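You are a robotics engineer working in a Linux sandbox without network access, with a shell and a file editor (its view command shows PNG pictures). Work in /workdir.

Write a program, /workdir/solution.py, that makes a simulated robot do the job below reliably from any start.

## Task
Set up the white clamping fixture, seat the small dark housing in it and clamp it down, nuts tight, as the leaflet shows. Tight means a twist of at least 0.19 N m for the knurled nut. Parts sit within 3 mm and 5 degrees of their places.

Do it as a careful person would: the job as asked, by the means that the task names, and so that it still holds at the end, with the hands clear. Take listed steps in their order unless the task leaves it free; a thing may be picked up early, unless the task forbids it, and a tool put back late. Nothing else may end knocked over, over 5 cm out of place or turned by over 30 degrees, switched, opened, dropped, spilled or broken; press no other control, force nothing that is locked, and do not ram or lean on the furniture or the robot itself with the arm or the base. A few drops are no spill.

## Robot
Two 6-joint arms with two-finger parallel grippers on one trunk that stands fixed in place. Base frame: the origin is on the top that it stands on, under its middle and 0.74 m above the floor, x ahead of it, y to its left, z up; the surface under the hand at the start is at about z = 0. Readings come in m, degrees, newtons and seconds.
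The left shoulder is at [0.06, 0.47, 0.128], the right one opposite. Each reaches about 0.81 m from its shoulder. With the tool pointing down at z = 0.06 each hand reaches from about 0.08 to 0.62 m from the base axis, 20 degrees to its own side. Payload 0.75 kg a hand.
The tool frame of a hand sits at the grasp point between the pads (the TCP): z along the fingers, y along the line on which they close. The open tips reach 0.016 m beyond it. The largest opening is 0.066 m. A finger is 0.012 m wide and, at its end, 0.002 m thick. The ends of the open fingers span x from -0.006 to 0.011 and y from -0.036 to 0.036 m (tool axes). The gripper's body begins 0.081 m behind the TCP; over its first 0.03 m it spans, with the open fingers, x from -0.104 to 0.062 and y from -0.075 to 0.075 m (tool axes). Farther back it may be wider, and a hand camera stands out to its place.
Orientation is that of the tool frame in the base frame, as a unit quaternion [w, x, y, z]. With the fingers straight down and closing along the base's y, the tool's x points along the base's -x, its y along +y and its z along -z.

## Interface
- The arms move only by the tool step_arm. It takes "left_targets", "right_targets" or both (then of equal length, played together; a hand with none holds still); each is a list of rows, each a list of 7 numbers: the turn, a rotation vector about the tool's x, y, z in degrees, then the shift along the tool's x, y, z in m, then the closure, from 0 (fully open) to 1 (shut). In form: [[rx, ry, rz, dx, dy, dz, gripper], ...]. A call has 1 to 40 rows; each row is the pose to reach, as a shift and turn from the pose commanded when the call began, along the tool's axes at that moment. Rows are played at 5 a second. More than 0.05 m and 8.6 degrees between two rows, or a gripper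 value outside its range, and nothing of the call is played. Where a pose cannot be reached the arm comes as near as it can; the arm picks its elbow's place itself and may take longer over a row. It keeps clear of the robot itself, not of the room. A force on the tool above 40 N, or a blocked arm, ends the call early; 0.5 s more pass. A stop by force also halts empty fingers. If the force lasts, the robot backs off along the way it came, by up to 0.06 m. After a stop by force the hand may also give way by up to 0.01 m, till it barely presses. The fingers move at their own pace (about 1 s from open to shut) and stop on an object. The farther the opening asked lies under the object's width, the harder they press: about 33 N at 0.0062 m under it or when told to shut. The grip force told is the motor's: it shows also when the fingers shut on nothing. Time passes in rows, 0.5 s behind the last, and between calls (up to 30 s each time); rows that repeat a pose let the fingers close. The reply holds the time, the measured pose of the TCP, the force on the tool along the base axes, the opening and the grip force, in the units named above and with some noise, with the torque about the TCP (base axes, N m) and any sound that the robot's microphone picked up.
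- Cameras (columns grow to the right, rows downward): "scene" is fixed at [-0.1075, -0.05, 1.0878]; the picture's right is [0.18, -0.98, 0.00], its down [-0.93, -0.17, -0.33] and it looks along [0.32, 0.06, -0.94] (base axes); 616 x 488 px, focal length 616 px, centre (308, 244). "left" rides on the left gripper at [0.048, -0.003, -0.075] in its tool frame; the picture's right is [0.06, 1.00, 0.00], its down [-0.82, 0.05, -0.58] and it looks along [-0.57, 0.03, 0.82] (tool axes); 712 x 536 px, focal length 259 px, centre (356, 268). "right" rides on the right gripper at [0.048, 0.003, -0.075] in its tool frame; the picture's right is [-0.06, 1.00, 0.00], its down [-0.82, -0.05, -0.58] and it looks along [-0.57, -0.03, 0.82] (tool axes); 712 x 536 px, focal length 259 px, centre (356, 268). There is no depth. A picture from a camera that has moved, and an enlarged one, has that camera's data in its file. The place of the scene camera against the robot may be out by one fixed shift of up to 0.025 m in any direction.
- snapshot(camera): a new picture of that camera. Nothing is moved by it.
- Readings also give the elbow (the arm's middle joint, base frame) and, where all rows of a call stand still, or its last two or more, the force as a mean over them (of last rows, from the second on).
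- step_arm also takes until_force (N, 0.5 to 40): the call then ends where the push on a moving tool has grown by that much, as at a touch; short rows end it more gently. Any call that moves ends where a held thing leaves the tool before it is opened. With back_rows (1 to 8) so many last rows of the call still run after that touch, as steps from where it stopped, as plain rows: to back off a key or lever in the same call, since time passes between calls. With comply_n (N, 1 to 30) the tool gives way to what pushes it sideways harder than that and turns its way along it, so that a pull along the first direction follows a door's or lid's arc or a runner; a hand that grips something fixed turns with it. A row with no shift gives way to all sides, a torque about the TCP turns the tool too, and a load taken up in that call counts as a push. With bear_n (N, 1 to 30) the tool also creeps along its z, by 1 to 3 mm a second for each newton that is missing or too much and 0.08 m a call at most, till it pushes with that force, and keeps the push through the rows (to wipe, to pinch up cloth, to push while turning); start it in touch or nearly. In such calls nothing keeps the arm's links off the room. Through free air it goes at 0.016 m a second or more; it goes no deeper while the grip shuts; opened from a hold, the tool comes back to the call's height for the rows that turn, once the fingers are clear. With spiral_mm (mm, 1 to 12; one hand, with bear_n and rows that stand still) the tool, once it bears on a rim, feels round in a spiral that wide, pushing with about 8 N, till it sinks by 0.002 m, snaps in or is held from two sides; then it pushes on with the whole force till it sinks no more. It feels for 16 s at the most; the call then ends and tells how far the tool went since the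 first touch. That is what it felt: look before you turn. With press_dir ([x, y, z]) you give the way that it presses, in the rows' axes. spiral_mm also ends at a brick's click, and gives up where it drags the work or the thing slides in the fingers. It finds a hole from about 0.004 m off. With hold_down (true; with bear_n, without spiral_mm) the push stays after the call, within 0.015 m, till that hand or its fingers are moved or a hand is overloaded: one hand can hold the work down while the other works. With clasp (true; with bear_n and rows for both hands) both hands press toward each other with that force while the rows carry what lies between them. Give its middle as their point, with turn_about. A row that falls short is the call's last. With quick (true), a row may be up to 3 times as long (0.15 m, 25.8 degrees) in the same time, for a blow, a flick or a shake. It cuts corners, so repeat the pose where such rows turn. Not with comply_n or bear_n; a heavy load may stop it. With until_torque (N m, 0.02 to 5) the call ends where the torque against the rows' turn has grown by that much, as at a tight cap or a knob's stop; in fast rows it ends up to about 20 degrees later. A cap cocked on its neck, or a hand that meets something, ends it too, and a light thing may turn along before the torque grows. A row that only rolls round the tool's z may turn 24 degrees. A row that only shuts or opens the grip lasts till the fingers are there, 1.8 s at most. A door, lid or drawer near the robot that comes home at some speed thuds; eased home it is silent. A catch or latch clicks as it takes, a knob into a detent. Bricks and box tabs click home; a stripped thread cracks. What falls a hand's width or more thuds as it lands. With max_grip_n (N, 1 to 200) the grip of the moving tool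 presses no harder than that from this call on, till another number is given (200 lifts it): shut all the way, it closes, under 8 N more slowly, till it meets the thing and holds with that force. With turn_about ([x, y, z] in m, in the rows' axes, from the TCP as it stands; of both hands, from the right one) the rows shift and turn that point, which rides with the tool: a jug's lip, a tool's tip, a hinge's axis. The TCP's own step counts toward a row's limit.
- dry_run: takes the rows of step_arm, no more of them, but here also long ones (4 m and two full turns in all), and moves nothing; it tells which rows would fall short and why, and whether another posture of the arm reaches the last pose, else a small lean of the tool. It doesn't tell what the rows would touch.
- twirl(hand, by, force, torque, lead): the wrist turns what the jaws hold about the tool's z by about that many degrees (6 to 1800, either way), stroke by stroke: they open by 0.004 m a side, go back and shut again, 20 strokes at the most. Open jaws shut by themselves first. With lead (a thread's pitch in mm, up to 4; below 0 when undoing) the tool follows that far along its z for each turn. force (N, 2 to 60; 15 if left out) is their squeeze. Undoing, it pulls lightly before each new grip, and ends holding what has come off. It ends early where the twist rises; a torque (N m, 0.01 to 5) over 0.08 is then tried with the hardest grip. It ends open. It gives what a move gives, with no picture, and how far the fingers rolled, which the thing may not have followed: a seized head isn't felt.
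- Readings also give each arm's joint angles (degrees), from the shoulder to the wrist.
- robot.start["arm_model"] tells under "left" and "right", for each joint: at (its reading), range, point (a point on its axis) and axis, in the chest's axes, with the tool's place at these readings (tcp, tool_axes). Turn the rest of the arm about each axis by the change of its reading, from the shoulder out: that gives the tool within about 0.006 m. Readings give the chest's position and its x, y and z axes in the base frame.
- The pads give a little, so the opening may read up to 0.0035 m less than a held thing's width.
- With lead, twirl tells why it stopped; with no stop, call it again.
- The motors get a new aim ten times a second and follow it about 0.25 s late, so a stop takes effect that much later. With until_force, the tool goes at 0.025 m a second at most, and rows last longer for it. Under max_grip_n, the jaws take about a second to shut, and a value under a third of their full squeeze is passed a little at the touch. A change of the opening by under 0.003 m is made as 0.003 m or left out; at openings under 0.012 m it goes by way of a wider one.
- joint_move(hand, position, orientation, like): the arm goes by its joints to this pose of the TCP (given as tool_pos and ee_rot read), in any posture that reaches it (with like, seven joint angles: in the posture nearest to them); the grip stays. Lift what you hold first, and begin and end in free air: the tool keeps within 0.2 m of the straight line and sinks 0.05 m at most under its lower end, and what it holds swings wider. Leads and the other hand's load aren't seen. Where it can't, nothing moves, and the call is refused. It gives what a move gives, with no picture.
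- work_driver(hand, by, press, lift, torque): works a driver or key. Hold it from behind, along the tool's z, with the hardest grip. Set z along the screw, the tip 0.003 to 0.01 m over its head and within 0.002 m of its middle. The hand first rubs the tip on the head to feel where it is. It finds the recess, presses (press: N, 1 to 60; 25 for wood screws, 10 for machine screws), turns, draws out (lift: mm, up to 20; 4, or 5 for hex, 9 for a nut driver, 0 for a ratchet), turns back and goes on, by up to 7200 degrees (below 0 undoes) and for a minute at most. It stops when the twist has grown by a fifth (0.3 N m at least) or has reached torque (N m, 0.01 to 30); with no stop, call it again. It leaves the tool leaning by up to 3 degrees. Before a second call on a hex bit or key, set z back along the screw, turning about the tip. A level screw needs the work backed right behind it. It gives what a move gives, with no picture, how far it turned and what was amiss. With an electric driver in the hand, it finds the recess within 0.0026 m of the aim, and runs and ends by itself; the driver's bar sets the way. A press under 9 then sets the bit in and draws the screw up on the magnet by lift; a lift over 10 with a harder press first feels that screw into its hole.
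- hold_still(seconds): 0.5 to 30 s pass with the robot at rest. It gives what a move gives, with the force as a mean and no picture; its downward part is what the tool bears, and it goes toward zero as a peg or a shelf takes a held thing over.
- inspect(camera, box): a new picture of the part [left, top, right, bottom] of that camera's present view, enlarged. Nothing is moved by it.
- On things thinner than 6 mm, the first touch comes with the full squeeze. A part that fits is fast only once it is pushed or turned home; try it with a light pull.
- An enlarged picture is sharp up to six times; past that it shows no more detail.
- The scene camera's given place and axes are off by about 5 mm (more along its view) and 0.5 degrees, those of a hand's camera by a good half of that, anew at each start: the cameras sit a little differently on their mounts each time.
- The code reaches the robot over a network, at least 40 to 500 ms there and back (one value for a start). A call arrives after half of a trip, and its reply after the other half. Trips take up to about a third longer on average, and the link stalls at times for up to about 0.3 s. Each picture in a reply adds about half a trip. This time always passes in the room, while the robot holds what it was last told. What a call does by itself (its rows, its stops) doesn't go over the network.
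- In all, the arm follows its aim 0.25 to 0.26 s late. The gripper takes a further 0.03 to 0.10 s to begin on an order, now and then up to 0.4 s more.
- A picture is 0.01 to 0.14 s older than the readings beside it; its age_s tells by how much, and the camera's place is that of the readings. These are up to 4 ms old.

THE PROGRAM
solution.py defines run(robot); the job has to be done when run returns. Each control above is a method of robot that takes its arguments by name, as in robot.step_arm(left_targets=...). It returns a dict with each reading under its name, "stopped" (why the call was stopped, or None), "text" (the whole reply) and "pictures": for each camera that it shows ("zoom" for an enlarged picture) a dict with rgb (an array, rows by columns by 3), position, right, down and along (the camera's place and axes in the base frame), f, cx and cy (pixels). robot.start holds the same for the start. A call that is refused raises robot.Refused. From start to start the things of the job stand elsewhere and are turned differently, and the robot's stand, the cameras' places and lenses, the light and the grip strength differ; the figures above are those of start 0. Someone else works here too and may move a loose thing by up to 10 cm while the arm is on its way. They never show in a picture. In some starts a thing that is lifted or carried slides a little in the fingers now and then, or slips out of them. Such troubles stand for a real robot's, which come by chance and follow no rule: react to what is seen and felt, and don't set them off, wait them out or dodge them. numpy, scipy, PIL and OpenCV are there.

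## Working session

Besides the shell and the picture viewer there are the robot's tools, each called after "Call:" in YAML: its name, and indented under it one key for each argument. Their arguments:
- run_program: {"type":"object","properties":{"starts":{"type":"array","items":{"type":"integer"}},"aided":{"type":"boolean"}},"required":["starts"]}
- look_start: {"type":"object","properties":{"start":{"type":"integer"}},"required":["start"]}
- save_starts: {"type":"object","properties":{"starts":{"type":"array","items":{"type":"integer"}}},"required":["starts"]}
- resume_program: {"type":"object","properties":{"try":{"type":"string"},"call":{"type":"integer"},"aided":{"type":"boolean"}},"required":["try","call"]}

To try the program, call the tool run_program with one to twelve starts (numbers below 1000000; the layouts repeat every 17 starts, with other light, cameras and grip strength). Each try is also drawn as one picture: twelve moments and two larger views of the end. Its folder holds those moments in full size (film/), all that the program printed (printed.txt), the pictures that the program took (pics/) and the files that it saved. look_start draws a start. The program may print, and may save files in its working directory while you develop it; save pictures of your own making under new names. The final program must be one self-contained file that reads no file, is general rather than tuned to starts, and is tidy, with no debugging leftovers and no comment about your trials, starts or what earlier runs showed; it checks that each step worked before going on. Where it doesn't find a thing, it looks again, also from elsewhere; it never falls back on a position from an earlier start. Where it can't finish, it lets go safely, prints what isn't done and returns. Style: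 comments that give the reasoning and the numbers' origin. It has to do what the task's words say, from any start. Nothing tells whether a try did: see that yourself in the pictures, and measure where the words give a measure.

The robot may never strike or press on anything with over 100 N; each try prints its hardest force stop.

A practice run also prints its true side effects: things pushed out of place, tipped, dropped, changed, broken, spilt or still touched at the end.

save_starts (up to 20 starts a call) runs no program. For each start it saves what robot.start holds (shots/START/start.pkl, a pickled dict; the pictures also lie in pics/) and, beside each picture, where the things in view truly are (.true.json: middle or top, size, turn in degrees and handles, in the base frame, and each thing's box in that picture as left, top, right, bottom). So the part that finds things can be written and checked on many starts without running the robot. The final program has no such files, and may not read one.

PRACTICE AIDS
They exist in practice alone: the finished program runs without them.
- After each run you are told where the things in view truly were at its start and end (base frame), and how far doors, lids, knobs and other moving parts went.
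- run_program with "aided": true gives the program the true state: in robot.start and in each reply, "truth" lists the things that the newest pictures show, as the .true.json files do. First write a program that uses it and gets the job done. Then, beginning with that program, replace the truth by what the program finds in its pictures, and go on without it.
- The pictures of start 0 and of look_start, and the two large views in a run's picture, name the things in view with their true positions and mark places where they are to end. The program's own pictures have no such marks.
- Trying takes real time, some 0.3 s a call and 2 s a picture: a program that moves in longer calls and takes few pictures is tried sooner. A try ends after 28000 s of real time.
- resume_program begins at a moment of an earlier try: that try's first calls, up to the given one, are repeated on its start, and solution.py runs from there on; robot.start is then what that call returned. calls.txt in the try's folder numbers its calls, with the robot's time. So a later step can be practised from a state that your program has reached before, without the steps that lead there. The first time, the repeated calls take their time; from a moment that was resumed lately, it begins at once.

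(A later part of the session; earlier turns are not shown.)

View /tmp/a.png

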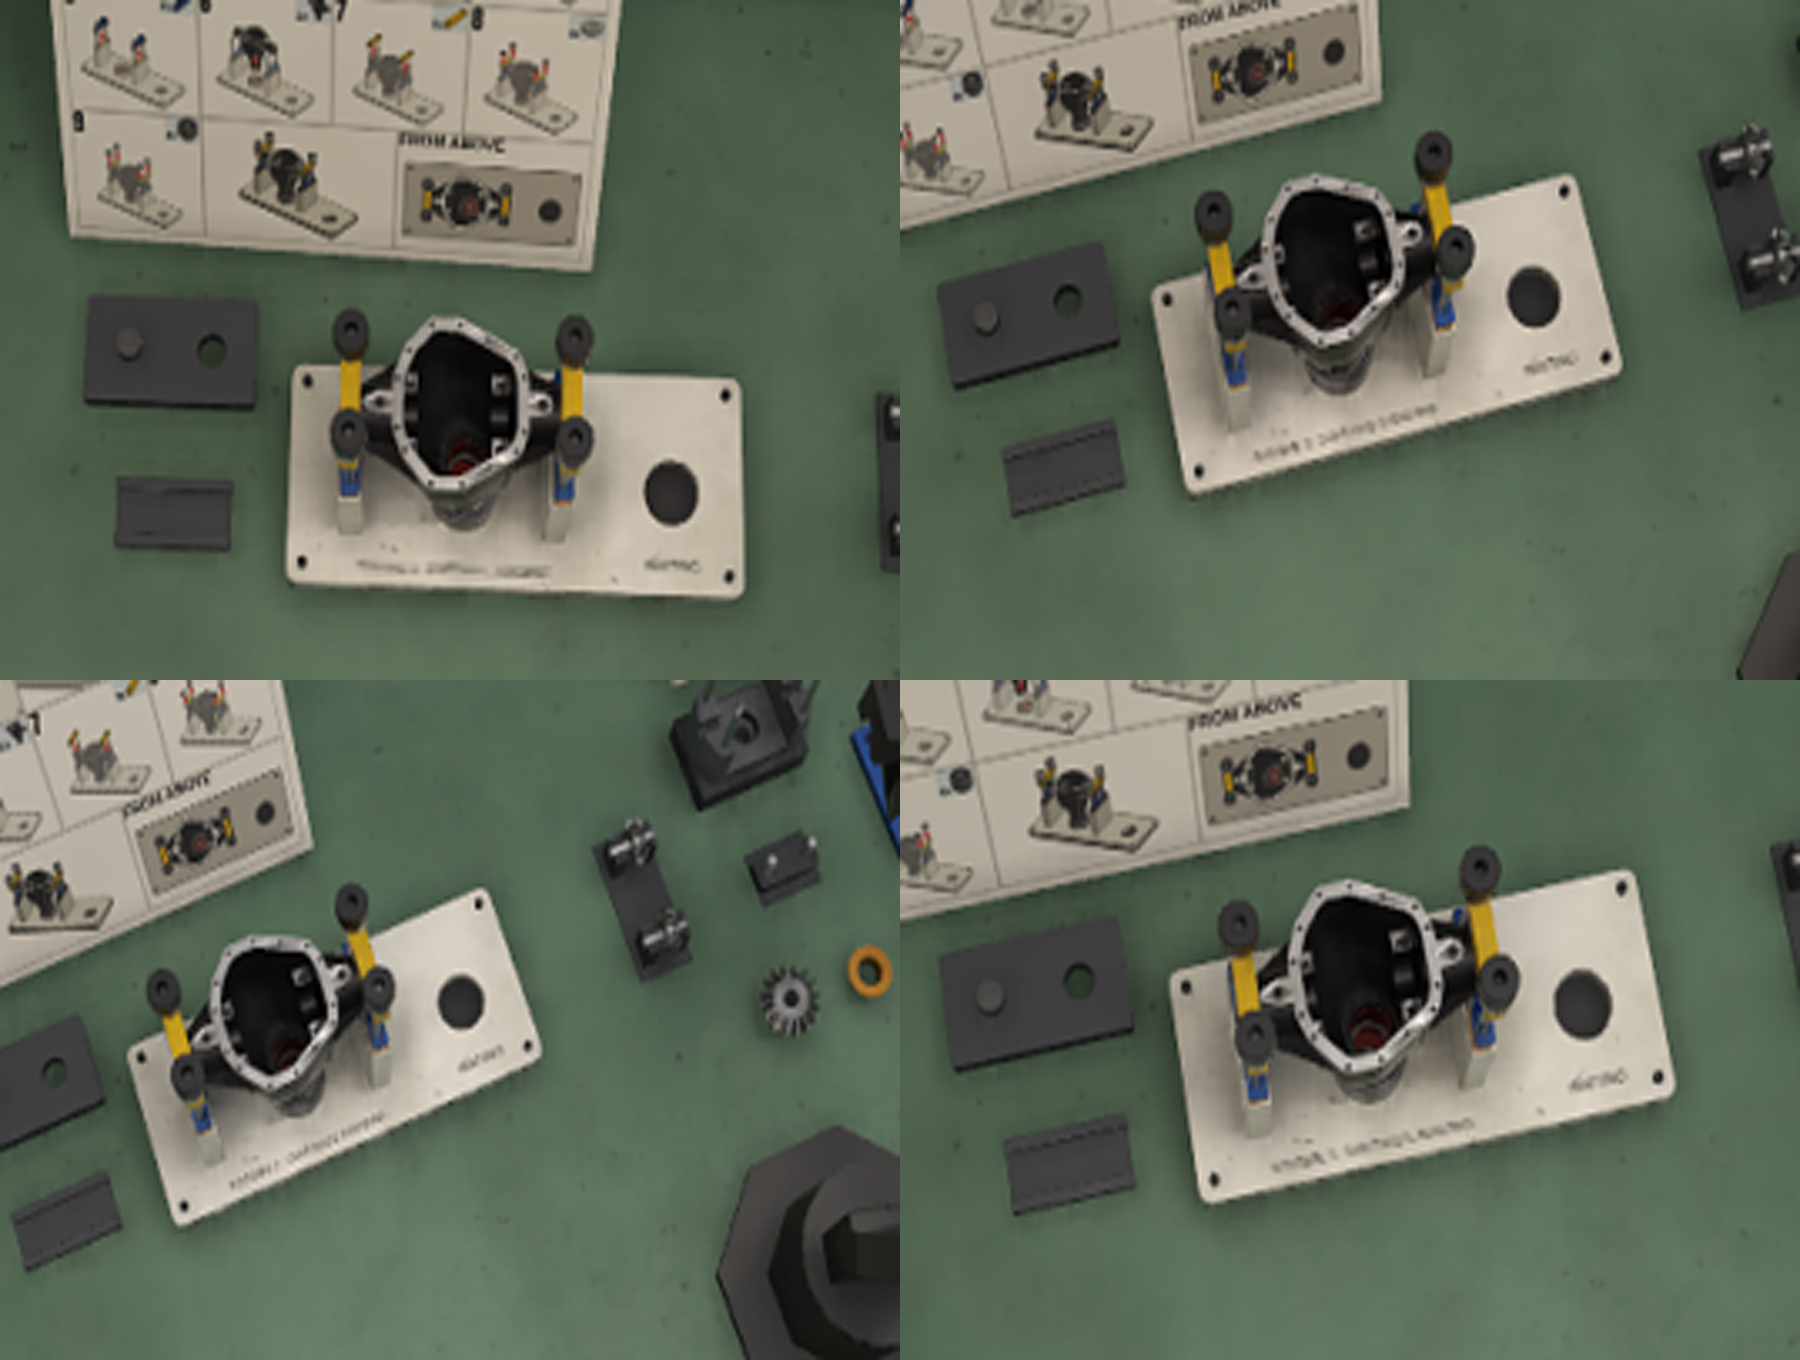

